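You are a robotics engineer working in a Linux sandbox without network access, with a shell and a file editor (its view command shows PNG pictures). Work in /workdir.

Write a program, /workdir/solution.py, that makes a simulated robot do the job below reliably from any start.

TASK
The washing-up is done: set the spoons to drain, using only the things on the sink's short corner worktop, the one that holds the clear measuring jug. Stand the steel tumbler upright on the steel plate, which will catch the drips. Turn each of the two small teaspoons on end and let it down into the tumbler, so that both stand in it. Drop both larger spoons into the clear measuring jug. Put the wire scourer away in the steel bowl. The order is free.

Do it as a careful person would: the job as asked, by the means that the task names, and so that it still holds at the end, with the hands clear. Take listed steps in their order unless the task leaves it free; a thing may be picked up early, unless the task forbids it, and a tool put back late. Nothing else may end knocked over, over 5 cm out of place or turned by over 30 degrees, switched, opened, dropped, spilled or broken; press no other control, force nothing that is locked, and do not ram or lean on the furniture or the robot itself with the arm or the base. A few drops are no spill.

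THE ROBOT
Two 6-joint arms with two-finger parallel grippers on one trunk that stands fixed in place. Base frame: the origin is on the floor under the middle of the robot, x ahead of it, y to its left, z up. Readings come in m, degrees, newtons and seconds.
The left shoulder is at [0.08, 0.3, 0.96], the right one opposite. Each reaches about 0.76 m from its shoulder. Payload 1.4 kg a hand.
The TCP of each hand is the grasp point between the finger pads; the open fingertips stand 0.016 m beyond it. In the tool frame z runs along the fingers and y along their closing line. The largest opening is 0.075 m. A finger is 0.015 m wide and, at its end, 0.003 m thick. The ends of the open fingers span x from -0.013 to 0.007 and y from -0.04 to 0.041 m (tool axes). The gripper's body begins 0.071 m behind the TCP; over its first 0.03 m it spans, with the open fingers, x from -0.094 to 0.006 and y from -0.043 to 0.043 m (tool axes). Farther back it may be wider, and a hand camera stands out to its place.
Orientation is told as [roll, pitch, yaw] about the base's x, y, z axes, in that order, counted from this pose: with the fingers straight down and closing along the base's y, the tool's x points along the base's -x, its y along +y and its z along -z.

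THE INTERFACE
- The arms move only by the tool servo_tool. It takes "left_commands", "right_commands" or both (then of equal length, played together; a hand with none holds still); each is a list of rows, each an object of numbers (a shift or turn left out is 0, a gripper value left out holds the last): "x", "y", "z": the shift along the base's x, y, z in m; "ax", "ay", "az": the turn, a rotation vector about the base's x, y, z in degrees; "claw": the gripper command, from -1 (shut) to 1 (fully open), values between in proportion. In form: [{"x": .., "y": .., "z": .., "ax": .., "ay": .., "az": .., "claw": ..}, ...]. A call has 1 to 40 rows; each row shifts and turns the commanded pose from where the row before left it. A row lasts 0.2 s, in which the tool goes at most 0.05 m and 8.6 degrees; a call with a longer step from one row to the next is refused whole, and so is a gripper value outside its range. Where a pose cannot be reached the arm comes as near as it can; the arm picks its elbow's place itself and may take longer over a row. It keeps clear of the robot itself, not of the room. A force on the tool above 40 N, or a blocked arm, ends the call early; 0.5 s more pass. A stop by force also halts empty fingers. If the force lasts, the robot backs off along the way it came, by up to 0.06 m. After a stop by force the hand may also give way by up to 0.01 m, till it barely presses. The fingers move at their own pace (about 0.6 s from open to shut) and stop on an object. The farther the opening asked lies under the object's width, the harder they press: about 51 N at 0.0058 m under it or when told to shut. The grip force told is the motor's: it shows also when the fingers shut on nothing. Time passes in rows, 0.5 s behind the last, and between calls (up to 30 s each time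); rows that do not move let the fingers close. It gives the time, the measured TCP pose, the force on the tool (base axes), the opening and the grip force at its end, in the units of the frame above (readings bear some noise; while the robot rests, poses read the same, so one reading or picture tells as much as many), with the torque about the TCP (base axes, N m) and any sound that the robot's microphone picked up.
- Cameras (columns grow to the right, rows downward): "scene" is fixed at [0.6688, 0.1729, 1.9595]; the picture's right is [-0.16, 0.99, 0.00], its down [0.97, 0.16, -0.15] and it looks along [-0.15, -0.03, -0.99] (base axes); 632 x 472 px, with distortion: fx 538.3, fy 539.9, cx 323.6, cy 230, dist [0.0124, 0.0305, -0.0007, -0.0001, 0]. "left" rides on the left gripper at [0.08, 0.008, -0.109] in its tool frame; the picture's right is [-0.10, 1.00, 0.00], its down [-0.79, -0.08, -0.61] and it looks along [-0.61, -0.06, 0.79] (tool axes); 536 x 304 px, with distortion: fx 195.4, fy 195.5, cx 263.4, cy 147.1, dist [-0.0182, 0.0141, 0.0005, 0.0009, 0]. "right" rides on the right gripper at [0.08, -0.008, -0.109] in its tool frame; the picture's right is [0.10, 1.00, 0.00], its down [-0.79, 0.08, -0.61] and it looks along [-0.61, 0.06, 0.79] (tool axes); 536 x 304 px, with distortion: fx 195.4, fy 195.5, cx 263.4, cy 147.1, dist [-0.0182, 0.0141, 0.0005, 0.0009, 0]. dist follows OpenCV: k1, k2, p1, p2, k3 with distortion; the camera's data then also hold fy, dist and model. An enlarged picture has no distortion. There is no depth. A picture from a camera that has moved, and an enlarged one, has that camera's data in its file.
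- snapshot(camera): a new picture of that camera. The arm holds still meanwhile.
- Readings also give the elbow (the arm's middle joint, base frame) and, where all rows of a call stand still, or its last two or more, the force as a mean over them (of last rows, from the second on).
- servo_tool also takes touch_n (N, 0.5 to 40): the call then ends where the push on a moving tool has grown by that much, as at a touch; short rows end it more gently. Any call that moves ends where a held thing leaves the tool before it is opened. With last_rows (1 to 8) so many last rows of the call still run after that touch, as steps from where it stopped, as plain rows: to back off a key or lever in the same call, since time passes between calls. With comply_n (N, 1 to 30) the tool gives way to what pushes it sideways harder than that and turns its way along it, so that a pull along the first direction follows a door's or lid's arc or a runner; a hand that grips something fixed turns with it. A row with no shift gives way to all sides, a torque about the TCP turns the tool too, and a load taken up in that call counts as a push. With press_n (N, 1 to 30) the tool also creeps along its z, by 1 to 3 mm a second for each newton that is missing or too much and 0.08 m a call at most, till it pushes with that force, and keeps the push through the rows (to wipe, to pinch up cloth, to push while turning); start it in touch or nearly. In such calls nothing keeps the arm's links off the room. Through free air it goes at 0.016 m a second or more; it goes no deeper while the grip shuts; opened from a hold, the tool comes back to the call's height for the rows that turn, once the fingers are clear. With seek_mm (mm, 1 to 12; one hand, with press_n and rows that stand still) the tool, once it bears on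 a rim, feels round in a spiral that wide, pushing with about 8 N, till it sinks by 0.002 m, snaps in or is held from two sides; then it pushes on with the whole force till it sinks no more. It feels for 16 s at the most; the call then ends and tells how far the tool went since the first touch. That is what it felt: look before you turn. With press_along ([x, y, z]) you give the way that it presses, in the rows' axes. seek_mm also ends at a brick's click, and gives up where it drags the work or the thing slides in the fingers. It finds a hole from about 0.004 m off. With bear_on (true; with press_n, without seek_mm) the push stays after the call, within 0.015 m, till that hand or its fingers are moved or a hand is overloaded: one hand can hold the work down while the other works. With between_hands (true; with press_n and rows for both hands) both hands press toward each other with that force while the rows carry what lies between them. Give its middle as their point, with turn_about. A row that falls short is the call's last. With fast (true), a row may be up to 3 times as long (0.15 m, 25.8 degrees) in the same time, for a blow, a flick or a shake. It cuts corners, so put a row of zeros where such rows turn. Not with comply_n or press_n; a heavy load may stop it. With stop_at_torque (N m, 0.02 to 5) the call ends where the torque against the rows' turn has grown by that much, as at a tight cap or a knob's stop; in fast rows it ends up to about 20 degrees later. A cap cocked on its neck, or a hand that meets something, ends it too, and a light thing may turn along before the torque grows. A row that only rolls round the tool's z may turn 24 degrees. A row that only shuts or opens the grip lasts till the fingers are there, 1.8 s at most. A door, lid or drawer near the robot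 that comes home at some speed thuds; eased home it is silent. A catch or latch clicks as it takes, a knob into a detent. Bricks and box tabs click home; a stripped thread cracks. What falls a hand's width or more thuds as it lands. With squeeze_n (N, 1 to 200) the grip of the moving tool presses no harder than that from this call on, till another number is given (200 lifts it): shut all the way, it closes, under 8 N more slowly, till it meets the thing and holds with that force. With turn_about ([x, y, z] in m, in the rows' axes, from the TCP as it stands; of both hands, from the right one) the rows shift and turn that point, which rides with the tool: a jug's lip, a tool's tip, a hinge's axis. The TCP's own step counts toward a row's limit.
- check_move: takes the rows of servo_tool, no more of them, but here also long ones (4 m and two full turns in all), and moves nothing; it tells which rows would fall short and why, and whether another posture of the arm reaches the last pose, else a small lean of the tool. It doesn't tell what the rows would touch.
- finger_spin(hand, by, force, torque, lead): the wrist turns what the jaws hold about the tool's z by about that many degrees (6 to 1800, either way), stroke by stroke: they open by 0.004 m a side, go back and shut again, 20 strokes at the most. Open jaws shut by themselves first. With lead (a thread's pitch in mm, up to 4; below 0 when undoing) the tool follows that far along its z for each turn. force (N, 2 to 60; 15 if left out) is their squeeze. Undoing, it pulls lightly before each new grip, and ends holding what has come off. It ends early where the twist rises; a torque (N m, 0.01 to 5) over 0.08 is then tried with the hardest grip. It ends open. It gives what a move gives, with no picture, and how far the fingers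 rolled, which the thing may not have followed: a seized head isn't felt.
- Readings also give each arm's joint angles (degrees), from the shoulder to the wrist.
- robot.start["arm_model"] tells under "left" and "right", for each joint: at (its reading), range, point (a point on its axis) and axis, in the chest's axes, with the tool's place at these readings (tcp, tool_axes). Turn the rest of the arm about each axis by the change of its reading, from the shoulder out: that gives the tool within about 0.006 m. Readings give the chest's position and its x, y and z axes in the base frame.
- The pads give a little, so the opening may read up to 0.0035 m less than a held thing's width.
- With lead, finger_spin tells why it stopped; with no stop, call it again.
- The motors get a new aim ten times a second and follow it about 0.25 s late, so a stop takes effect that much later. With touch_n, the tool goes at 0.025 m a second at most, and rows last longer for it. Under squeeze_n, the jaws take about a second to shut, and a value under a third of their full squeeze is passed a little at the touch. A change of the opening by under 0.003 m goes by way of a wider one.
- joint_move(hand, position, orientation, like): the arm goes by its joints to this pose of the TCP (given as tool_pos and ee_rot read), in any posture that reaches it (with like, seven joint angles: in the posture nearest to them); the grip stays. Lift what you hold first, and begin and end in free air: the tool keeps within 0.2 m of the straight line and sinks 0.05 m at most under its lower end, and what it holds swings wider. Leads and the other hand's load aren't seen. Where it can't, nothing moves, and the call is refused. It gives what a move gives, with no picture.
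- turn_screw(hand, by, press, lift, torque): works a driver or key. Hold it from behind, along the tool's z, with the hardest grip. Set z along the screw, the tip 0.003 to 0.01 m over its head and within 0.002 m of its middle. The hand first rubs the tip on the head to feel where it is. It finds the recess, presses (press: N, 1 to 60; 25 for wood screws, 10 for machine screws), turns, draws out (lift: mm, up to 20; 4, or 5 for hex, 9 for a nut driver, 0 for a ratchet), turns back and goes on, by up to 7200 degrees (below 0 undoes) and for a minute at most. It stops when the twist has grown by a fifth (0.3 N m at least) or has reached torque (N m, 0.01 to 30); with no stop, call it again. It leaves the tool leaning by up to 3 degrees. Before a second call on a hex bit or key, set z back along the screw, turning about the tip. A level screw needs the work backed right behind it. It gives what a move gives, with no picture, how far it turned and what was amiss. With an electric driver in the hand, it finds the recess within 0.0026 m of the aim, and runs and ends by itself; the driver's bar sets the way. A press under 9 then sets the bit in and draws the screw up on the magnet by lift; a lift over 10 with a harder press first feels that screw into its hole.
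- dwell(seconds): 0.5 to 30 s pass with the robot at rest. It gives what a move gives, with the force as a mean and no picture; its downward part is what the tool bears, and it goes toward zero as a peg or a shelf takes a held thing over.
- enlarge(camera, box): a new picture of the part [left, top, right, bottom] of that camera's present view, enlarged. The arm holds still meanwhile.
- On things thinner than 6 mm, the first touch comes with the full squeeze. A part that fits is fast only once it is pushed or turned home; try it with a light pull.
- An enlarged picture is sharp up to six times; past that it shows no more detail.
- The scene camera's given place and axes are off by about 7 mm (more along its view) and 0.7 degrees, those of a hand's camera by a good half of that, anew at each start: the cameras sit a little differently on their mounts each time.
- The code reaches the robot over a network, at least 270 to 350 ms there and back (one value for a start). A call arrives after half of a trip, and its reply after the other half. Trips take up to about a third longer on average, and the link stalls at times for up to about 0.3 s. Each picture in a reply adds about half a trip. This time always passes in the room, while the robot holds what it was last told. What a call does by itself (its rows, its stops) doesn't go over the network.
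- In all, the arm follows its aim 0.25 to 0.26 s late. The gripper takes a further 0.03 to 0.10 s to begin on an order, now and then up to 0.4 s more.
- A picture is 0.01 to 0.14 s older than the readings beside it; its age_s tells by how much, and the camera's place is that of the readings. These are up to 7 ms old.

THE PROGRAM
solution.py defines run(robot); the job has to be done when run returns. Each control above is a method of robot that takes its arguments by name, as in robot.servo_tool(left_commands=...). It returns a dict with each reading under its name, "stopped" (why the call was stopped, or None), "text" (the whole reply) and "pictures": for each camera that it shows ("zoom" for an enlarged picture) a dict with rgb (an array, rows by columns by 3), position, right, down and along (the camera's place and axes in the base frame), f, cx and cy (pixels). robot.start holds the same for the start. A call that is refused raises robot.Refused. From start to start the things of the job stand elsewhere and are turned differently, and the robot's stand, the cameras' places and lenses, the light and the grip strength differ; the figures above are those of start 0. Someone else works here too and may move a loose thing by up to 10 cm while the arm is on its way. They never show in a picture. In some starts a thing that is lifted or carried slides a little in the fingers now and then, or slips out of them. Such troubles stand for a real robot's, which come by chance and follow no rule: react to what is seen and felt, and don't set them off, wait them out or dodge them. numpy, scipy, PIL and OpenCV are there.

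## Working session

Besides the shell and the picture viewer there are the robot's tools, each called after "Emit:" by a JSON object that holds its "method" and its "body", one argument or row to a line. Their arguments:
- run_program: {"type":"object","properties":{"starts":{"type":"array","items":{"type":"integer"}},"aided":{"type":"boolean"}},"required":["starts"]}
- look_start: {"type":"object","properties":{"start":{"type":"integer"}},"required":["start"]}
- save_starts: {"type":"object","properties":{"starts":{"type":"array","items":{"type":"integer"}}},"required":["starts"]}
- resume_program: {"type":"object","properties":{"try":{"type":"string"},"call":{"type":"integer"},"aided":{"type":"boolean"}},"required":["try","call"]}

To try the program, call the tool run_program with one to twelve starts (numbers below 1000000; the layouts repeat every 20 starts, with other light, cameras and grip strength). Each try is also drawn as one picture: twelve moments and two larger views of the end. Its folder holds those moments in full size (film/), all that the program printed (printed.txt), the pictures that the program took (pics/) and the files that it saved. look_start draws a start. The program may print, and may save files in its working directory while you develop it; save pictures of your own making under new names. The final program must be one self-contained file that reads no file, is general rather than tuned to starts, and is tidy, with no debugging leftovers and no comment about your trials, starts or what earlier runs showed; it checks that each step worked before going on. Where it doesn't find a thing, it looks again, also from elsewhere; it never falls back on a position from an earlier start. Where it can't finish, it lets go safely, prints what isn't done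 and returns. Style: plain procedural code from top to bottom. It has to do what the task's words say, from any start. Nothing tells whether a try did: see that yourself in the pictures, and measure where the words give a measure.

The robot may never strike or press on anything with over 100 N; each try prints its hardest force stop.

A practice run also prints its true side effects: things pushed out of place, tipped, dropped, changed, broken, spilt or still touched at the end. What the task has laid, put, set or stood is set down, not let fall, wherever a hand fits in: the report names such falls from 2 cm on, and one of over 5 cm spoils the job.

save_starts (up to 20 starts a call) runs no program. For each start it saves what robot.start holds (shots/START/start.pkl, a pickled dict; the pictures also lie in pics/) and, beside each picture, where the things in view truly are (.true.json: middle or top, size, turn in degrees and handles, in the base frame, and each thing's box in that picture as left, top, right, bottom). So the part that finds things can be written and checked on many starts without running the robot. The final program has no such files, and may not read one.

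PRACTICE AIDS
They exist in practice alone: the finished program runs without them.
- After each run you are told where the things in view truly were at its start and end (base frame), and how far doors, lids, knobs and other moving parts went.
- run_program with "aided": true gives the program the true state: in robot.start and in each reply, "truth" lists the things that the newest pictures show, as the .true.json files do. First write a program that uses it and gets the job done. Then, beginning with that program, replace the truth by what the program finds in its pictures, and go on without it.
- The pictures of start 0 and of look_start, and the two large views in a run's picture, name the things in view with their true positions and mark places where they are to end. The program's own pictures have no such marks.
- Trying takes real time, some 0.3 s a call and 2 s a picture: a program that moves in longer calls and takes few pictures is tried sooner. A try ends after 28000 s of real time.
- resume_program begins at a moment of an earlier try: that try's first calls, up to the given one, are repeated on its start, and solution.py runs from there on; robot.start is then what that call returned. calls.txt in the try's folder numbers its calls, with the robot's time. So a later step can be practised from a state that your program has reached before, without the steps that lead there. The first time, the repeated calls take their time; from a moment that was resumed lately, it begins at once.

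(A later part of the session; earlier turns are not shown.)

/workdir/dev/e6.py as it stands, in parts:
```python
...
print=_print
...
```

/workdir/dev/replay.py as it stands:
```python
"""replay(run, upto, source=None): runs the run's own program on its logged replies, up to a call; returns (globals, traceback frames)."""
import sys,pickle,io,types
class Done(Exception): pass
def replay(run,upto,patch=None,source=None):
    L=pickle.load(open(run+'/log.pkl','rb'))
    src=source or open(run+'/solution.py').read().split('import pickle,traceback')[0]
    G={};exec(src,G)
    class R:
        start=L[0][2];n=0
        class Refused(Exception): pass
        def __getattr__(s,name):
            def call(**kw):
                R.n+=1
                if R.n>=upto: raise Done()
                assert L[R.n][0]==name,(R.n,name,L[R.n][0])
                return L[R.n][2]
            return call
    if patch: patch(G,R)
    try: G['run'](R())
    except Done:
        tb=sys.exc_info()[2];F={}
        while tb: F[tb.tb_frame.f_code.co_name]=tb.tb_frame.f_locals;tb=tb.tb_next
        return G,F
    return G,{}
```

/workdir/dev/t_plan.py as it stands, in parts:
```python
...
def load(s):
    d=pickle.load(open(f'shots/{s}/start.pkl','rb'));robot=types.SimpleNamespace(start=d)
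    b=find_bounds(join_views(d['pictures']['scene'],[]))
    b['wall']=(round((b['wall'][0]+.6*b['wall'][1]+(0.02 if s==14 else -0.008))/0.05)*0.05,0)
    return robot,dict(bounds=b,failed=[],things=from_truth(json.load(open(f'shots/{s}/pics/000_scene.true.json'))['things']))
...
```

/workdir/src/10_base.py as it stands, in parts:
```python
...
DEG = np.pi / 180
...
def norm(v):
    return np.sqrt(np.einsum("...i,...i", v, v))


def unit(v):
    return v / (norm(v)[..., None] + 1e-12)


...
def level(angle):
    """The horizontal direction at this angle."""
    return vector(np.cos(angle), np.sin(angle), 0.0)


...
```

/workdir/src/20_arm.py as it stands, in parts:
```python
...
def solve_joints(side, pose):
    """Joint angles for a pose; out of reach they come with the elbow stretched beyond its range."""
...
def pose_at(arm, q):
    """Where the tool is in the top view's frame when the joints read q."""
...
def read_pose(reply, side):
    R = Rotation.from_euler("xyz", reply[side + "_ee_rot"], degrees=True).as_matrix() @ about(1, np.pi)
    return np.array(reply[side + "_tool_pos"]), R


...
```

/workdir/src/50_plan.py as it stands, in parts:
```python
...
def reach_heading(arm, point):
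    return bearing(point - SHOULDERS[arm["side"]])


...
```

```bash
cd /workdir && cat > dev/t_h2.py <<'EOF'
import sys,pickle,glob; sys.path.insert(0,'dev')
import numpy as np
from replay import replay
np.set_printoptions(precision=1,suppress=True,linewidth=170)
run=sys.argv[1];a,b=int(sys.argv[2]),int(sys.argv[3])
G,F=replay(run,b);globals().update({k:v for k,v in G.items() if k not in('run',)})
h=F['carry_out']['hold'];arm=h['arm'];L=pickle.load(open(run+'/log.pkl','rb'))
print(arm['errors'][:7]/DEG,arm['errors'][7:]*1000)
for i in range(a,b):
    n,k,r=L[i]
    if n!='servo_tool': continue
    q=solve_joints('left',read_pose(r,'left'));p,R=pose_at(arm,q);pts=p+h['load']@R.T
    mid=(pts[0]+pts[len(pts)//2-1]+pts[len(pts)//2]+pts[-1])/4
    u=min([u for u in r['truth'] if u['name'].endswith('spoon')],key=lambda u:norm(np.array(u['centre'])-p))
    ax=unit(pts[len(pts)//2-1]-pts[0])
    print(i,q/DEG,r['left_joint angles'],'off',(u['centre']-mid)*1000,'tilt',u['tilt'],round(np.arctan2(ax[2],ax@level(reach_heading(arm,p)))/DEG),u['foot_top_z'],r['left_ft_force'])
EOF
python3 dev/t_h2.py runs/013_start18 135 153
```

```text
travel: the left arm stopped: a row fell short
[ 0.1  0.8 -0.3 -6.6 -0.2 -0.7 -0.1] [  2.   -0.2  -4.6   2.9  -5.6  -0.1 -24.8   7.8   5.3   2.6   1.8   0.6  -4.3]
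136 [-13.7  56.8  52.5  57.1   4.8 -12. ] [13.6, 56.8, 0.0, 52.5, 57.1, 94.8, 12.0] off [-1.7 -6.   2.8] tilt 0 0 [0.82, 0.838] [-8.2, 1.6, -1.0]
137 [-13.6  56.9  52.3  57.1   4.8 -12.1] [13.6, 56.9, 0.0, 52.3, 57.2, 94.8, 12.1] off [-2.5 -6.   2.9] tilt 1 0 [0.82, 0.838] [-4.8, 0.8, 0.1]
138 [-13.6  52.8  54.   60.9   4.8 -12. ] [13.5, 52.7, 0.0, 54.1, 60.8, 94.8, 12.0] off [-2.5 -6.3  2.7] tilt 2 -1 [0.845, 0.867] [5.9, -1.8, -1.5]
139 [-12.3  72.7  23.7 -31.8   0.8   0.6] [12.3, 72.7, 0.0, 23.7, -31.8, 90.9, -0.6] off [-30.1   0.4   5.6] tilt 102 102 [0.995, 1.184] [7.3, -1.4, 0.5]
142 [-12.3  69.7  31.2 -38.4   1.    0.6] [12.3, 69.7, 0.0, 31.1, -38.3, 91.0, -0.6] off [-28.7   0.3 -28.6] tilt 100 104 [0.964, 1.154] [-14.4, 2.3, -1.1]
143 [-12.2  72.4  33.4 -39.3   0.9   0.7] [12.2, 72.3, 0.0, 33.5, -39.4, 90.9, -0.7] off [-16.6  -3.1   4.3] tilt 99 100 [0.945, 1.136] [-10.0, 1.9, -1.1]
144 [-12.1  70.7  36.4 -42.5   0.4   0.6] [12.0, 70.7, 0.0, 36.5, -42.6, 90.4, -0.6] off [-13.9  -3.8   2.3] tilt 101 101 [0.953, 1.142] [-9.0, 1.0, -1.1]
145 [-12.2  72.5  37.3 -44.2   0.8   0.6] [12.2, 72.6, 0.0, 37.0, -44.1, 90.8, -0.6] off [-11.2  -2.4   4.7] tilt 100 101 [0.933, 1.123] [-3.2, 0.8, 1.0]
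146 [-12.2  73.6  38.3 -47.9   0.7   0.6] [12.2, 73.5, 0.0, 38.4, -48.0, 90.8, -0.6] off [-11.   -2.9   5.4] tilt 102 102 [0.926, 1.115] [-5.2, 1.1, 0.7]
147 [-12.2  74.9  39.1 -49.6   0.8   0.6] [12.1, 75.0, 0.0, 39.0, -49.6, 90.8, -0.6] off [-10.2  -3.4   6.3] tilt 101 102 [0.91, 1.099] [-13.7, 3.5, 1.6]
148 [-12.1  76.4  39.6 -51.4   0.8   0.6] [12.1, 76.5, 0.0, 39.4, -51.4, 90.8, -0.6] off [-10.1  -3.8   6.2] tilt 101 102 [0.895, 1.084] [-1.7, -0.8, 2.4]
149 [-12.1  77.9  39.6 -52.8   0.7   0.6] [12.1, 77.9, 0.0, 39.6, -52.8, 90.8, -0.6] off [-10.1  -4.3   5.7] tilt 101 101 [0.88, 1.07] [2.8, -0.8, -0.5]
150 [-12.1  79.7  38.4 -54.2   0.7   0.8] [12.1, 79.7, 0.0, 38.4, -54.3, 90.7, -0.7] off [-10.6  -4.    6.2] tilt 102 102 [0.873, 1.063] [-4.8, 0.8, 1.9]
151 [-12.1  82.3  36.5 -55.4   0.7   0.9] [12.1, 82.3, 0.0, 36.6, -55.5, 90.7, -0.9] off [-11.3  -2.9   6.7] tilt 102 103 [0.861, 1.051] [-0.8, 0.2, 0.9]
152 [-12.1  84.4  37.5 -57.2   0.6   0.8] [12.1, 84.4, 0.0, 37.5, -57.3, 90.7, -0.8] off [-10.7  -3.5   6.2] tilt 101 101 [0.833, 1.022] [0.9, -0.9, 0.7]
```

```bash
cd /workdir && python3 - <<'EOF'
import pickle,numpy as np
L=pickle.load(open('runs/013_start18/log.pkl','rb'))
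for i in list(range(138,146))+list(range(282,291)):
    n,k,r=L[i]
    u=[(u['centre'],u['tilt']) for u in r.get('truth') or [] if u['name']=='spoon' and u['centre'][2]>0.84 and u['tilt']>90 and u['tilt']<110]
    print(i,n,len(k.get('left_commands',[])),r.get('clock'),r.get('left_tool_pos'),r.get('left_ee_rot'),r.get('left_elbow'),u,{c:p.get('age_s') for c,p in (r.get('pictures') or {}).items()})
print(L[0][2]['arm_model']['left'])
EOF
python3 dev/lag.py runs/013_start18 138 146 | cut -c1-170
```

```text
138 servo_tool 8 266.2 [0.539, 0.1895, 0.8625] [2.1, -13.1, -1.3] [0.2835, 0.2456, 1.1194] [] {}
139 servo_tool 39 275.0 [0.8015, 0.1417, 1.1339] [179.6, -64.6, 169.1] [0.3232, 0.2416, 1.0384] [([0.766, 0.145, 1.09], 102)] {}
140 snapshot 0 None None None None [([0.766, 0.145, 1.083], 101)] {'scene': 0.055}
141 enlarge 0 None None None None [([0.765, 0.145, 1.079], 101)] {'zoom': 0.068}
142 servo_tool 4 278.1 [0.7964, 0.1431, 1.1363] [179.8, -62.5, 169.1] [0.3233, 0.247, 1.049] [([0.764, 0.146, 1.059], 100)] {}
143 servo_tool 6 280.1 [0.8049, 0.1416, 1.0866] [179.4, -66.5, 169.4] [0.3261, 0.2388, 1.0391] [([0.781, 0.142, 1.041], 99)] {}
144 servo_tool 2 281.3 [0.8007, 0.1435, 1.095] [179.2, -64.7, 169.3] [0.3234, 0.2454, 1.0475] [([0.781, 0.143, 1.048], 101)] {}
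145 servo_tool 5 283.2 [0.8029, 0.142, 1.0728] [179.5, -65.5, 169.2] [0.3296, 0.242, 1.0378] [([0.785, 0.143, 1.028], 100)] {}
282 servo_tool 8 531.6 [0.4947, 0.27, 0.8646] [0.8, -13.3, -0.4] [0.2387, 0.2875, 1.1685] [] {}
283 servo_tool 40 540.7 [0.7904, 0.1466, 1.1733] [179.9, -64.6, 169.1] [0.3161, 0.2445, 1.0661] [([0.764, 0.149, 1.125], 101)] {}
284 servo_tool 1 541.8 [0.7947, 0.1452, 1.159] [179.9, -65.3, 169.1] [0.3197, 0.2446, 1.0593] [([0.765, 0.148, 1.111], 101)] {}
285 snapshot 0 None None None None [([0.765, 0.148, 1.111], 101)] {'scene': 0.077}
286 enlarge 0 None None None None [([0.765, 0.148, 1.111], 101)] {'zoom': 0.063}
287 servo_tool 3 544.6 [0.7879, 0.1466, 1.1559] [179.9, -63.5, 169.0] [0.31, 0.2486, 1.0729] [([0.761, 0.149, 1.07], 98)] {}
288 servo_tool 5 546.6 [0.7945, 0.1438, 1.1085] [179.4, -67.4, 169.3] [0.3162, 0.2458, 1.0707] [([0.776, 0.146, 1.063], 98)] {}
289 servo_tool 2 547.8 [0.789, 0.1465, 1.1129] [179.5, -65.4, 169.4] [0.3132, 0.2479, 1.0742] [([0.775, 0.146, 1.068], 100)] {}
290 servo_tool 5 549.6 [0.7876, 0.1468, 1.1018] [179.6, -65.0, 169.6] [0.3105, 0.2429, 1.0756] [([0.774, 0.147, 1.059], 101)] {}
{'at': [0.37, 26.85, 0.0, 91.95, 60.7, 90.49, -0.33], 'range': [[-148.0, 173.0], [-88.0, 118.0], [0.0, 0.0], [2.0, 175.0], [-88.0, 88.0], [2.0, 178.0], [-118.0, 118.0]], 'point': [[0.06, 0.3, -0.0409], [0.08, 0.2998, 0.0], [0.08, 0.2998, 0.0], [0.1992, 0.2991, 0.2355], [0.4428, 0.2975, 0.1701], [0.483, 0.2973, 0.0964], [0.4438, 0.2978, 0.0608]], 'axis': [[0.0, 0.0, -1.0], [0.0065, 1.0, 0.0], [0.0, 0.0, 0.0], [0.0065, 1.0, 0.0], [0.0065, 1.0, 0.0], [0.9999, -0.0065, 0.0086], [-0.0087, -0.0085, 0.9999]], 'slides': [False, False, False, False, False, False, False], 'tcp': [0.4009, 0.2995, -0.0706], 'tool_axes': [[-0.9999, 0.0123, -0.0086], [0.0122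, 0.9999, 0.0086], [0.0087, 0.0085, -0.9999]]}
138 8 q [-14  53  54  61   5 -12] daim [-0.00 -5.58  1.43  4.93  0.00 -0.00] lag [ 0.26 -0.79 -1.01  3.13 -0.81 -0.13] z 862.5 cmd 873.1 
139 39 q [-12  73  24 -32   1   1] daim [  1.22  13.63 -16.76 -99.32  -3.58  12.61] lag [ 0.20 -7.15 12.55 -3.50 -0.42 -0.08] z 1133.9 cmd 1133.1 
142 4 q [-12  70  31 -38   1   1] daim [ 0.02 -0.53  3.57 -3.81 -0.02  0.02] lag [ 0.24 -4.62  8.59 -0.75 -0.64 -0.12] z 1136.3 cmd 1125.2 
143 6 q [-12  72  33 -39   1   1] daim [ 0.07  1.90  1.38 -1.23 -0.24 -0.02] lag [ 0.26 -5.39  7.74 -1.07 -0.74 -0.16] z 1086.6 cmd 1094.2 
144 2 q [-12  71  36 -42   0   1] daim [ 0.04 -0.68  1.81 -3.28 -0.12 -0.02] lag [ 0.11 -4.44  6.53 -1.16 -0.39 -0.10] z 1095.0 cmd 1101.1 
145 5 q [-12  72  37 -44   1   1] daim [-0.31  1.88  1.57 -2.75  0.73  0.04] lag [-0.04 -4.31  7.29 -2.14 -0.02 -0.07] z 1072.8 cmd 1075.1 
146 2 q [-12  74  38 -48   1   1] daim [ 0.05  0.99  1.36 -3.33 -0.04  0.08] lag [-0.04 -4.44  7.59 -1.80  0.00 -0.00] z 1064.6 cmd 1064.7 
```

```bash
cd /workdir; ls; wc -l src/*.py; cat src/60_job.py
```

```text
dev
pics
runs
shots
solution.py
src
start0
view
  116 src/10_base.py
  194 src/20_arm.py
  420 src/30_view.py
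  126 src/40_sight.py
  311 src/50_plan.py
  252 src/60_job.py
 1419 total
# ---------------------------------------------------------------- getting to know the worktop

WORKTOP = vector(np.arange(0.22, 0.92, 0.02)[:, None], np.arange(-0.18, 0.66, 0.02), TOP)
TARGETS = {"scourer": "bowl", "tumbler": "plate", "spoon": "jug", "teaspoon": "tumbler"}
# Poses as heading, distance from the shoulder, height, pitch and roll.
PARKING = {"left": (-68, 0.22, 1.03, 75), "right": (-30, 0.22, 1.03, 75)}
FACING_WALL = {"left": [(-10, 0.5, 1.14, 0), (0, 0.5, 1.16, -5)], "right": [(35, 0.5, 1.14, 0), (25, 0.5, 1.16, -5)]}
OVERLOOKS = {"left": [(-25, 0.58, 1.06, 45, 90), (-10, 0.61, 1.07, 30, -90), (-10, 0.45, 1.01, 60, -40),
                      (-30, 0.42, 1.01, 75, 90), (-20, 0.36, 1.0, 45, 0), (-5, 0.36, 1.0, 85, 0)],
             "right": [(25, 0.59, 1.06, 40, 90), (30, 0.52, 1.02, 55, 0), (35, 0.42, 1.01, 75, -60), (30, 0.44, 1.01, 70, 40)]}


def attempt(action, *arguments):
    """Whether an action went through; if not, the reason is printed."""
    try:
        action(*arguments)
    except RuntimeError as trouble:
        print(f"{action.__name__}: {trouble}")
        return False
    return True


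def parked(arm):
    return solve_joints(arm["side"], around_shoulder(arm, *PARKING[arm["side"]]))


def clear_the_view(arm):
    """Raises the hand from where it starts and draws it back from the worktop."""
    position, R = tool_pose(arm)
    follow(arm, through(arm["aim"], joints_for(arm, (position + 0.08 * UP, R)), parked(arm)), FAST)


def park(arm, scene):
    """Draws the hand back from the worktop, high over things whose places may have changed."""
    for rises in ((10, 18, 30), (18, 30), (0, 5)):
        if attempt(travel, arm, scene, parked(arm), NO_LOAD, rises):
            break


def calibrated(arm):
    return len(arm["sightings"]) >= 3


def at_target(scene, thing):
    return thing["kind"] not in LENGTHS and any(norm((thing["at"] - target["at"])[:2]) < 0.055
                                                for target in things_of(scene, TARGETS[thing["kind"]]))


def count_spoons(scene, before, kind):
    """A spoon counts as put away when it lies nowhere and its vessel looks different."""
    lying, count = len(things_of(scene, kind)), scene["put away"][kind]
    for vessel in things_of(scene, TARGETS[kind]):
        if lying < len(things_of(before, kind)) and change_in(scene["view"], before["view"], vessel) > 60e-6:
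            count += 1
            scene["leans"][kind] = find_lean(scene["view"], before["view"], kind, vessel)
        vessel["spoons"] = lying < 2
        if vessel["spoons"] and kind in scene["leans"]:
            vessel["standing"] = standing_spoon(kind, vessel, scene["leans"][kind], 0.0 if kind == "spoon" else 0.6)
    scene["put away"][kind] = min(count, 2 - lying)


def survey(robot, before, hand_views=()):
    """The scene as it is now. What the scene camera does not show is looked for in the views from a hand."""
    view = look_down(robot, WORKTOP)
    scene = dict(before, view=view, things=[], pattern=speckle(view["light"], view["seen"])[0],
                 bounds=before["bounds"] or find_bounds(view))
    for old in things_of(before, *TARGETS.values()):
        vessel = find_vessel(view, scene["bounds"], old["kind"], old["at"][2], old["at"], 0.015)
        if vessel["score"] > 0.8 * LEAST_SCORES[old["kind"]]:
            scene["things"].append(vessel)
    find_things(view, scene)
    for hand_view in hand_views:
        if lacking(scene):
            find_things(hand_view, scene)
    for tumbler in things_of(scene, "tumbler"):
        tumbler["at"][2] = TOP + SHAPES["plate"][3] * at_target(scene, tumbler)
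    for kind in LENGTHS:
        count_spoons(scene, before, kind)
    return scene


def look_around(arm, scene):
    """Looks with the hand's camera from many poses, which calibrates the arm, and then surveys the scene anew."""
    for place in [] if arm["sightings"] else FACING_WALL[arm["side"]]:
        if attempt(travel, arm, scene, joints_for(arm, around_shoulder(arm, *place))) and measure_mount(arm):
            break
    views = []
    for place in OVERLOOKS[arm["side"]]:
        goal = joints_for(arm, around_shoulder(arm, *place))
        if clearance(arm, scene, goal, hand_shape(arm, WIDEST)) > 0.025 and attempt(travel, arm, scene, goal):
            view = look_from_hand(arm, scene["pattern"])
            if arm["sightings"]:
                views.append(view)
    park(arm, scene)
    return survey(arm["robot"], scene, views[::-1])


# ---------------------------------------------------------------- taking and putting

# The stops on the way to a grasp: the distance left, the step, and the tolerance along the tool's axes.
APPROACH = ((0.05, STEADY, 0.004), (0.035, SLOW, (0.004, 0.001, 0.01)), (0.012, SLOW, (0.004, 0.0015, 0.01)),
            (0, SLOW, (0.004, 0.003, 0.0012)))
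LEAST_PRESENCE = {"plate": 0.3, "bowl": 0.3, "jug": 0.3, "scourer": 0.12, "tumbler": 0.2, "spoon": 0.18, "teaspoon": 0.18}


def check_place(arm, scene, thing, view=None):
    """Raises RuntimeError if a thing no longer shows where it was.

    If it was missed there before and then found again, it is only hard to see past the hand.
    """
    if thing["kind"] in TARGETS.values():
        view = look_down(arm["robot"], thing["at"])
    shows = presence(view or look_from_hand(arm), thing) > LEAST_PRESENCE[thing["kind"]]
    if not shows and not any(same_place(thing, other) for other in scene["missed"]):
        scene["missed"].append(thing)
        raise RuntimeError(f"the {thing['kind']} no longer shows where it was")


def loaded(hold):
    return "lifted" in hold and 0.002 < hold["arm"]["opening"] < hold["opening"] - 0.003


def take(hold, scene):
    """Approaches the thing while watching it, grips it and lifts it."""
    arm, thing = hold["arm"], hold["thing"]
    travel(arm, scene, joints_for(arm, hold["above"]))
    set_opening(arm, hold["opening"])
    view = look_from_hand(arm, scene["pattern"])
    position, R = hold["grasp"]
    for short, step, tolerance in APPROACH:
        check_place(arm, scene, thing, view)
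        pose, view = (position - short * R[:, 2], R), None
        slide_to(arm, pose, step)
        settle(arm, pose, tolerance)
        if norm(tool_pose(arm)[0] - pose[0]) > 0.012:
            raise RuntimeError("something is in the fingers' way")
    set_opening(arm, 0)
    if abs(arm["opening"] - hold["width"]) > 0.002 + 0.15 * hold["width"]:
        raise RuntimeError(f"the fingers did not close on the {thing['kind']} as meant")
    position, R = hold["gripped"] = tool_pose(arm)
    hold["load"] = load_in_hand(thing, hold["gripped"])
    hold["lifted"] = (position + 0.035 * UP - 0.012 * level(reach_heading(arm, position)), R)
    slide_to(arm, hold["lifted"], SLOW)


def put(hold, scene):
    """Carries the load to its target, or to a free place, lowers it and lets go."""
    arm, thing, target = hold["arm"], hold["thing"], hold["target"]
    (entry, end), cost = plan_release(hold, scene, target) if target else plan_laying(hold, scene)
    if cost == np.inf:
        raise RuntimeError("the load can't be put down as it is held")
    travel(arm, scene, joints_for(arm, entry), hold["load"])
    hold["entry"] = entry
    settle(arm, entry, 0.003)
    if target:
        check_place(arm, scene, target)
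    lower(arm, end)
    if target:
        check_place(arm, scene, target)
    position, R = tool_pose(arm)
    points = position + hold["load"] @ R.T
    if points[:, 2].min() > TOP + (0.08 if thing["kind"] == "spoon" else 0.05):
        raise RuntimeError("the load does not go down")
    if not loaded(hold):
        raise RuntimeError("the load has left the fingers")
    if target and thing["kind"] in LENGTHS:
        target["spoons"] = True
    elif target:
        thing["at"] = np.r_[points[0, :2], TOP + SHAPES[target["kind"]][3]]
    set_opening(arm, letting_go(hold))


def put_back(hold, scene):
    """Lowers the load to where it was taken."""
    arm = hold["arm"]
    if "entry" in hold:
        slide_to(arm, hold.pop("entry"), SLOW)
    if norm(tool_pose(arm)[0] - hold["lifted"][0]) > 0.045:
        travel(arm, scene, joints_for(arm, hold["lifted"]), hold["load"], (18, 30))
    lower(arm, (hold["gripped"][0] + 0.001 * UP, hold["gripped"][1]))


def withdraw(hold):
    """Opens the fingers and draws them back along themselves, and upward."""
    arm = hold["arm"]
    if arm["opening"] < hold["opening"] - 0.003:
        set_opening(arm, hold["opening"])
    position, R = tool_pose(arm)
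    behind, rise = combinations((0.06, 0.04, 0.02, 0), (0.01, 0.03, 0.06))
    ends = position - behind[:, None] * R[:, 2] + rise[:, None] * UP
    costs = np.abs(behind - 0.06) * 50 + rise * 10 + np.where(spare_range(joints_for(arm, (ends, R[None]))) < -3 * DEG, 9, 0)
    slide_to(arm, (ends[np.argmin(costs)], R), 1.5 * SLOW)
    set_opening(arm, WIDEST)


def carry_out(hold, scene):
    """Moves one thing. After any trouble it is put back, if it is still held, and the hand comes free."""
    rest = apart_from(scene, hold["thing"])
    if not (attempt(take, hold, scene) and attempt(put, hold, rest)):
        scene["failed"].append(hold)
        for _ in range(3):
            if not loaded(hold) or attempt(put_back, hold, rest):
                break
    for _ in range(3):
        if attempt(withdraw, hold):
            break


# ---------------------------------------------------------------- the job

def pending(scene):
    return [thing for kind in TARGETS for thing in things_of(scene, kind) if not at_target(scene, thing)]


def next_hold(arms, scene):
    """The first thing that is easy to take, or else the easiest. The teaspoons wait for the tumbler."""
    things, best, least = pending(scene), None, np.inf
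    for thing in things:
        waits = thing["kind"] == "teaspoon" and any(other["kind"] == "tumbler" for other in things)
        for target in things_of(scene, TARGETS[thing["kind"]]) if 20 * waits < least else []:
            hold = plan_step(arms if thing["kind"] == "scourer" else arms[:1], scene, thing, target)
            if hold and hold["total"] < 4 and not waits:
                return hold
            if hold and hold["total"] + 20 * waits < least:
                best, least = hold, hold["total"] + 20 * waits
    return best


def run(robot):
    arms = [make_arm(robot, side) for side in ("left", "right")]
    for arm in arms:
        attempt(clear_the_view, arm)
    scene = survey(robot, {"bounds": None, "things": [], "put away": dict.fromkeys(LENGTHS, 0), "leans": {},
                           "failed": [], "missed": []})
    for _ in range(20):
        if lacking(scene) or not calibrated(arms[0]):
            scene = look_around(arms[0], scene)
        hold = next_hold(arms, scene)
        if not hold:
            break
        if calibrated(hold["arm"]):
            carry_out(hold, scene)
            park(hold["arm"], scene)
            scene = survey(robot, scene)
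        else:
            scene = look_around(hold["arm"], scene)
    for thing in pending(scene):
        print(f"Not done: the {thing['kind']} has not been brought to the {TARGETS[thing['kind']]}.")
    for kind in lacking(scene):
        print(f"Not done: a {kind} could not be found.")
    if not pending(scene) and not lacking(scene):
        print("The job is done.")
```

```bash
cd /workdir; cat src/10_base.py src/20_arm.py
```

```text
"""Sets the spoons to drain.

The scene camera's enlarged pictures are joined into a top view of the worktop, in which the things are
found by their outlines. The hand cameras are located on that view by the worktop's speckle, and this
calibrates the arms. Grasps and releases are chosen for reach and clearance. Every round begins with a
new look, so whatever was moved or dropped meanwhile is dealt with where it then is.
"""
import contextlib
import itertools

import cv2
import numpy as np
from scipy.ndimage import map_coordinates
from scipy.optimize import least_squares
from scipy.spatial.transform import Rotation

# Lengths are in m and angles in radians. A pose is a pair (position, rotation matrix).
DEG = np.pi / 180
UP = np.array([0.0, 0.0, 1.0])
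TOP = 0.82  # height of the worktop

# Round things: radius at the foot, radius at the rim, height, thickness of the floor.
SHAPES = {
    "plate": (0.088, 0.105, 0.020, 0.004),
    "bowl": (0.038, 0.067, 0.051, 0.006),
    "jug": (0.048, 0.0605, 0.145, 0.006),
    "tumbler": (0.0285, 0.0345, 0.092, 0.004),
    "scourer": (0.034, 0.034, 0.035, 0.0),
}
# Spoons: length, and half width and height along it from the handle's end, as shares of the length.
LENGTHS = {"spoon": 0.189, "teaspoon": 0.140}
SPOON_WIDTH = ([0, 0.01, 0.03, 0.06, 0.2, 0.4, 0.62, 0.67, 0.70, 0.74, 0.79, 0.84, 0.90, 0.95, 0.98, 1],
               [0.005, 0.02, 0.032, 0.034, 0.031, 0.022, 0.0145, 0.017, 0.04, 0.075, 0.097, 0.103, 0.092, 0.065,
                0.04, 0.012])
SPOON_HEIGHT = ([0, 0.1, 0.2, 0.365, 0.5, 0.64, 0.7, 0.84, 1],
                [0.03, 0.015, 0.02, 0.05, 0.078, 0.098, 0.09, 0.065, 0.035])


# ---------------------------------------------------------------- geometry

def norm(v):
    return np.sqrt(np.einsum("...i,...i", v, v))


def unit(v):
    return v / (norm(v)[..., None] + 1e-12)


def vector(*parts):
    return np.stack(np.broadcast_arrays(*parts), -1).astype(float)


def level(angle):
    """The horizontal direction at this angle."""
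    return vector(np.cos(angle), np.sin(angle), 0.0)


def bearing(v):
    return np.arctan2(v[..., 1], v[..., 0])


def combinations(*choices):
    """One array for each of the choices, holding all their combinations."""
    return np.array(list(itertools.product(*choices)), float).T


def about(axis, angle):
    """Rotations about the x, y or z axis (0, 1, 2)."""
    i, j = (axis + 1) % 3, (axis + 2) % 3
    R = np.zeros(np.shape(angle) + (3, 3))
    R[..., axis, axis] = 1
    R[..., i, i] = R[..., j, j] = np.cos(angle)
    R[..., j, i] = np.sin(angle)
    R[..., i, j] = -np.sin(angle)
    return R


def turn(rotation_vector):
    return Rotation.from_rotvec(rotation_vector).as_matrix()


def turn_of(R):
    return Rotation.from_matrix(R).as_rotvec()


def back(R):
    return np.swapaxes(R, -1, -2)


def attitude(heading, pitch, roll=0.0):
    """The tool pointing along the heading and by pitch below the horizontal."""
    return about(2, heading) @ about(1, np.pi / 2 + pitch) @ about(2, roll)


def camera_axes(picture):
    u, _, v = np.linalg.svd(np.array([picture["right"], picture["down"], picture["along"]]).T)
    return u @ v


def posed(picture, position, axes):
    """The same picture, taken from another place."""
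    return dict(picture, position=position, right=axes[:, 0], down=axes[:, 1], along=axes[:, 2])


def project(picture, points):
    """Columns and rows at which the points show."""
    rel = points - picture["position"]
    depth = np.maximum(rel @ picture["along"], 1e-3)
    x, y = np.clip(rel @ picture["right"] / depth, -3, 3), np.clip(rel @ picture["down"] / depth, -3, 3)
    k1, k2, p1, p2, k3 = picture.get("dist", np.zeros(5))
    r2 = x * x + y * y
    gain = 1 + r2 * (k1 + r2 * (k2 + r2 * k3))
    x, y = x * gain + 2 * p1 * x * y + p2 * (r2 + 2 * x * x), y * gain + p1 * (r2 + 2 * y * y) + 2 * p2 * x * y
    return vector(picture["f"] * x + picture["cx"], picture.get("fy", picture["f"]) * y + picture["cy"])


# ---------------------------------------------------------------- the arms

SHOULDERS = {"left": np.array([0.06, 0.3, 0.96]), "right": np.array([0.06, -0.3, 0.96])}
UPPER_ARM, FOREARM, WRIST, HAND = np.array([[0, 0, 0.264], [-0.06, 0, 0.245], [0, 0, 0.0739], [0.044, 0, 0.1664]])
JOINT_RANGES = np.array([[-85, -45, 24, -80, -78, -108], [85, 112, 168, 80, 78, 108]]) * DEG
WIDEST = 0.075
# How far the true arm may differ from its readings: the joints' zeros, the wrist's sag, the tool's shift and
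# turn, and the shift, turn and scale of the top view about its middle.
ERROR_SIZES = np.r_[np.array([1, 1, 1.5, 5, 1, 4, 0.6]) * DEG, [0.008] * 3, [0.007] * 3, [0.025] * 3, [0.012] * 3, 0.01]
MIDDLE = np.array([0.5, 0.2, TOP])


def links(side, q):
    """The places of the elbow, the wrist and the wrist's motor, and the tool's pose, for joint angles."""
    swing = about(2, q[..., 0])
    upper, fore, wrist = (swing @ about(1, q[..., 1:end].sum(-1)) for end in (2, 3, 4))
    hand = wrist @ about(0, -q[..., 4]) @ about(2, q[..., 5])
    elbow = SHOULDERS[side] + swing @ [0.02, 0, 0] + upper @ UPPER_ARM
    knuckle = elbow + fore @ FOREARM
    motor = knuckle + wrist @ (WRIST - [0.068, 0, 0])
    return np.stack([elbow, knuckle, motor], -2), (knuckle + wrist @ WRIST + hand @ HAND, hand)


def solve_joints(side, pose):
    """Joint angles for a pose; out of reach they come with the elbow stretched beyond its range."""
    position, R = pose
    wrist = position - R @ HAND - SHOULDERS[side]
    swing = bearing(wrist)
    local = about(2, -swing) @ R
    pitch = np.arctan2(local[..., 0, 2], local[..., 2, 2]) % (2 * np.pi)
    out, up = norm(wrist[..., :2]) - 0.02 - WRIST[2] * np.sin(pitch), wrist[..., 2] - WRIST[2] * np.cos(pitch)
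    a, b = norm(UPPER_ARM), norm(FOREARM)
    bend = np.arccos(np.clip((out ** 2 + up ** 2 - a ** 2 - b ** 2) / (2 * a * b), -1, 1))
    lean = np.arctan2(out, up) - np.arctan2(b * np.sin(bend), a + b * np.cos(bend))
    elbow = bend + np.arctan2(-FOREARM[0], FOREARM[2])
    return vector(swing, lean, elbow, pitch - lean - elbow, np.arcsin(np.clip(local[..., 1, 2], -1, 1)),
                  np.arctan2(local[..., 1, 0], local[..., 1, 1]))


def spare_range(q):
    """The angle by which the joint nearest to its limit is short of it."""
    return np.minimum(q - JOINT_RANGES[0], JOINT_RANGES[1] - q).min(-1)


def joint_errors(errors, q):
    return errors[:6] + errors[6] * np.sin(q[..., 1:4].sum(-1, keepdims=True)) * np.eye(6)[3]


def pose_at(arm, q):
    """Where the tool is in the top view's frame when the joints read q."""
    errors = arm["errors"]
    position, R = links(arm["side"], q + joint_errors(errors, q))[1]
    tilt = turn(errors[16:19])
    position = MIDDLE + errors[13:16] + (1 + errors[19]) * (position + R @ errors[7:10] - MIDDLE) @ tilt.T
    return position, tilt @ R @ turn(errors[10:13])


def camera_at(arm, q):
    position, R = pose_at(arm, q)
    return position + (1 + arm["errors"][19]) * R @ arm["mount"][0], R @ arm["mount"][1]


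def joints_for(arm, pose):
    """The inverse of pose_at."""
    errors = arm["errors"]
    tilt = turn(errors[16:19])
    R = tilt.T @ pose[1] @ turn(errors[10:13]).T
    position = MIDDLE + (pose[0] - MIDDLE - errors[13:16]) @ tilt / (1 + errors[19]) - R @ errors[7:10]
    q = solve_joints(arm["side"], (position, R))
    return q - joint_errors(errors, q)


def tool_pose(arm):
    return pose_at(arm, arm["joints"])


def read_pose(reply, side):
    R = Rotation.from_euler("xyz", reply[side + "_ee_rot"], degrees=True).as_matrix() @ about(1, np.pi)
    return np.array(reply[side + "_tool_pos"]), R


def read_arm(arm, reply):
    """The joint angles are worked out from the tool's pose, which is told more finely."""
    arm["joints"] = solve_joints(arm["side"], read_pose(reply, arm["side"]))
    arm["opening"] = reply[arm["side"] + "_gripper_width"]


def make_arm(robot, side):
    arm = {"robot": robot, "side": side, "errors": np.zeros(len(ERROR_SIZES)), "sightings": []}
    read_arm(arm, robot.start)
    arm["aim"] = arm["joints"]
    picture, (position, R) = robot.start["pictures"][side], read_pose(robot.start, side)
    arm["mount"] = (R.T @ (picture["position"] - position), R.T @ camera_axes(picture))
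    return arm


def around_shoulder(arm, heading, distance, height, pitch, roll=0.0):
    """A pose that points away from the shoulder; its angles are given in degrees."""
    position = SHOULDERS[arm["side"]] + distance * level(heading * DEG)
    return np.r_[position[:2], height], attitude(heading * DEG, pitch * DEG, roll * DEG)


# ---------------------------------------------------------------- moving

FAST, STEADY, SLOW = 0.04, 0.024, 0.008  # the longest step of a row
# The least by which each joint trails its aim when it turns forward and backward.
LAG = np.array([[0.1, 0.55, -0.1, 0.3, 0.2, 0.25], [0, -0.55, -0.4, -0.1, -0.25, -0.15]]) * DEG


def servo(arm, rows):
    """Plays rows. A call that is refused or cut short sets the aim to where the arm is and raises RuntimeError."""
    robot, side = arm["robot"], arm["side"]
    for first in range(0, len(rows), 40):
        try:
            reply = robot.servo_tool(**{side + "_commands": rows[first:first + 40]})
            trouble = "a row fell short" if "out of reach" in reply["text"] else None
        except robot.Refused as refusal:
            reply, trouble = robot.dwell(seconds=0.5), refusal
        read_arm(arm, reply)
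        if trouble:
            with contextlib.suppress(robot.Refused):
                robot.joint_move(hand=side, position=reply[side + "_tool_pos"], orientation=reply[side + "_ee_rot"],
                                 like=reply[side + "_joint angles"])
        if trouble or reply["stopped"]:
            arm["aim"] = arm["joints"]
            raise RuntimeError(f"the {side} arm stopped: {trouble or reply['stopped']}")


def steps_of(arm, path):
    """The shifts and turns of the tool from each point of a path of joint angles to the next."""
    positions, R = links(arm["side"], path)[1]
    return np.diff(positions, axis=0), turn_of(R[1:] @ back(R[:-1]))


def follow(arm, path, step):
    """Moves the aim along a path of joint angles, starting and ending softly."""
    path = np.vstack([arm["aim"], path])
    shifts, turns = steps_of(arm, path)
    done = np.r_[0, np.cumsum(np.maximum(norm(shifts) / step, norm(turns) / min(7.5 * DEG, step / 0.2)) + 1e-6)]
    time = np.linspace(0, 1, int(1.3 * done[-1]) + 2)
    share = 0.5 * time + 0.5 * time ** 2 * (3 - 2 * time)
    shifts, turns = steps_of(arm, vector(*(np.interp(share * done[-1], done, angles) for angles in path.T)))
    arm["aim"] = path[-1]
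    servo(arm, [dict(zip(("x", "y", "z", "ax", "ay", "az"), row)) for row in np.c_[shifts, turns / DEG].tolist()])


def set_opening(arm, opening):
    servo(arm, [{"claw": float(2 * opening / WIDEST - 1)}, {}, {}])


def through(*stations, count=24):
    """A path of joint angles with straight stretches between the stations."""
    return np.vstack([np.linspace(a, b, count) for a, b in zip(stations, stations[1:])])


def straight(start, end, count=12):
    """Poses on the straight line between two poses, or between each pair of many."""
    share = np.linspace(0, 1, count).reshape((-1,) + (1,) * start[0].ndim)
    turns = share * turn_of(end[1] @ back(start[1]))
    return (start[0] + share * (end[0] - start[0]),
            turn(turns.reshape(-1, 3)).reshape(turns.shape + (3,)) @ start[1])


def slide_to(arm, pose, step):
    """Moves the tool straight to a pose, allowing for the joints' lag behind their aim."""
    path = joints_for(arm, straight(tool_pose(arm), pose))
    if spare_range(path[-1]) < -4 * DEG:
        raise RuntimeError("a pose is out of reach")
    lag, way = arm["aim"] - arm["joints"], path[-1] - path[len(path) // 2]
    lag = np.select([way > 0.05 * DEG, way < -0.05 * DEG], [np.maximum(lag, LAG[0]), np.minimum(lag, LAG[1])], lag)
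    follow(arm, path + np.clip(lag, -2.5 * DEG, 2.5 * DEG), step)


def held_up(arm):
    """How far the tool is above its aim. In free air that is no more than the joints' lag."""
    return steps_of(arm, np.array([arm["aim"], arm["joints"]]))[0][0, 2]


def settle(arm, pose, tolerance, tries=4):
    """Corrects the aim until the tool is at the pose, within a tolerance along each of the tool's axes."""
    for _ in range(tries):
        if np.all(np.abs((pose[0] - tool_pose(arm)[0]) @ pose[1]) < tolerance):
            break
        slide_to(arm, pose, SLOW)


def lower(arm, end):
    """Lowers the load in short steps until the tool is at a pose or the load stands on something."""
    start = tool_pose(arm)
    for pose in list(zip(*straight(start, end, 2 + int(norm(end[0] - start[0]) / 0.015))))[1:]:
        slide_to(arm, pose, SLOW)
        if held_up(arm) > 0.016:
            follow(arm, arm["joints"], SLOW)
            break
```

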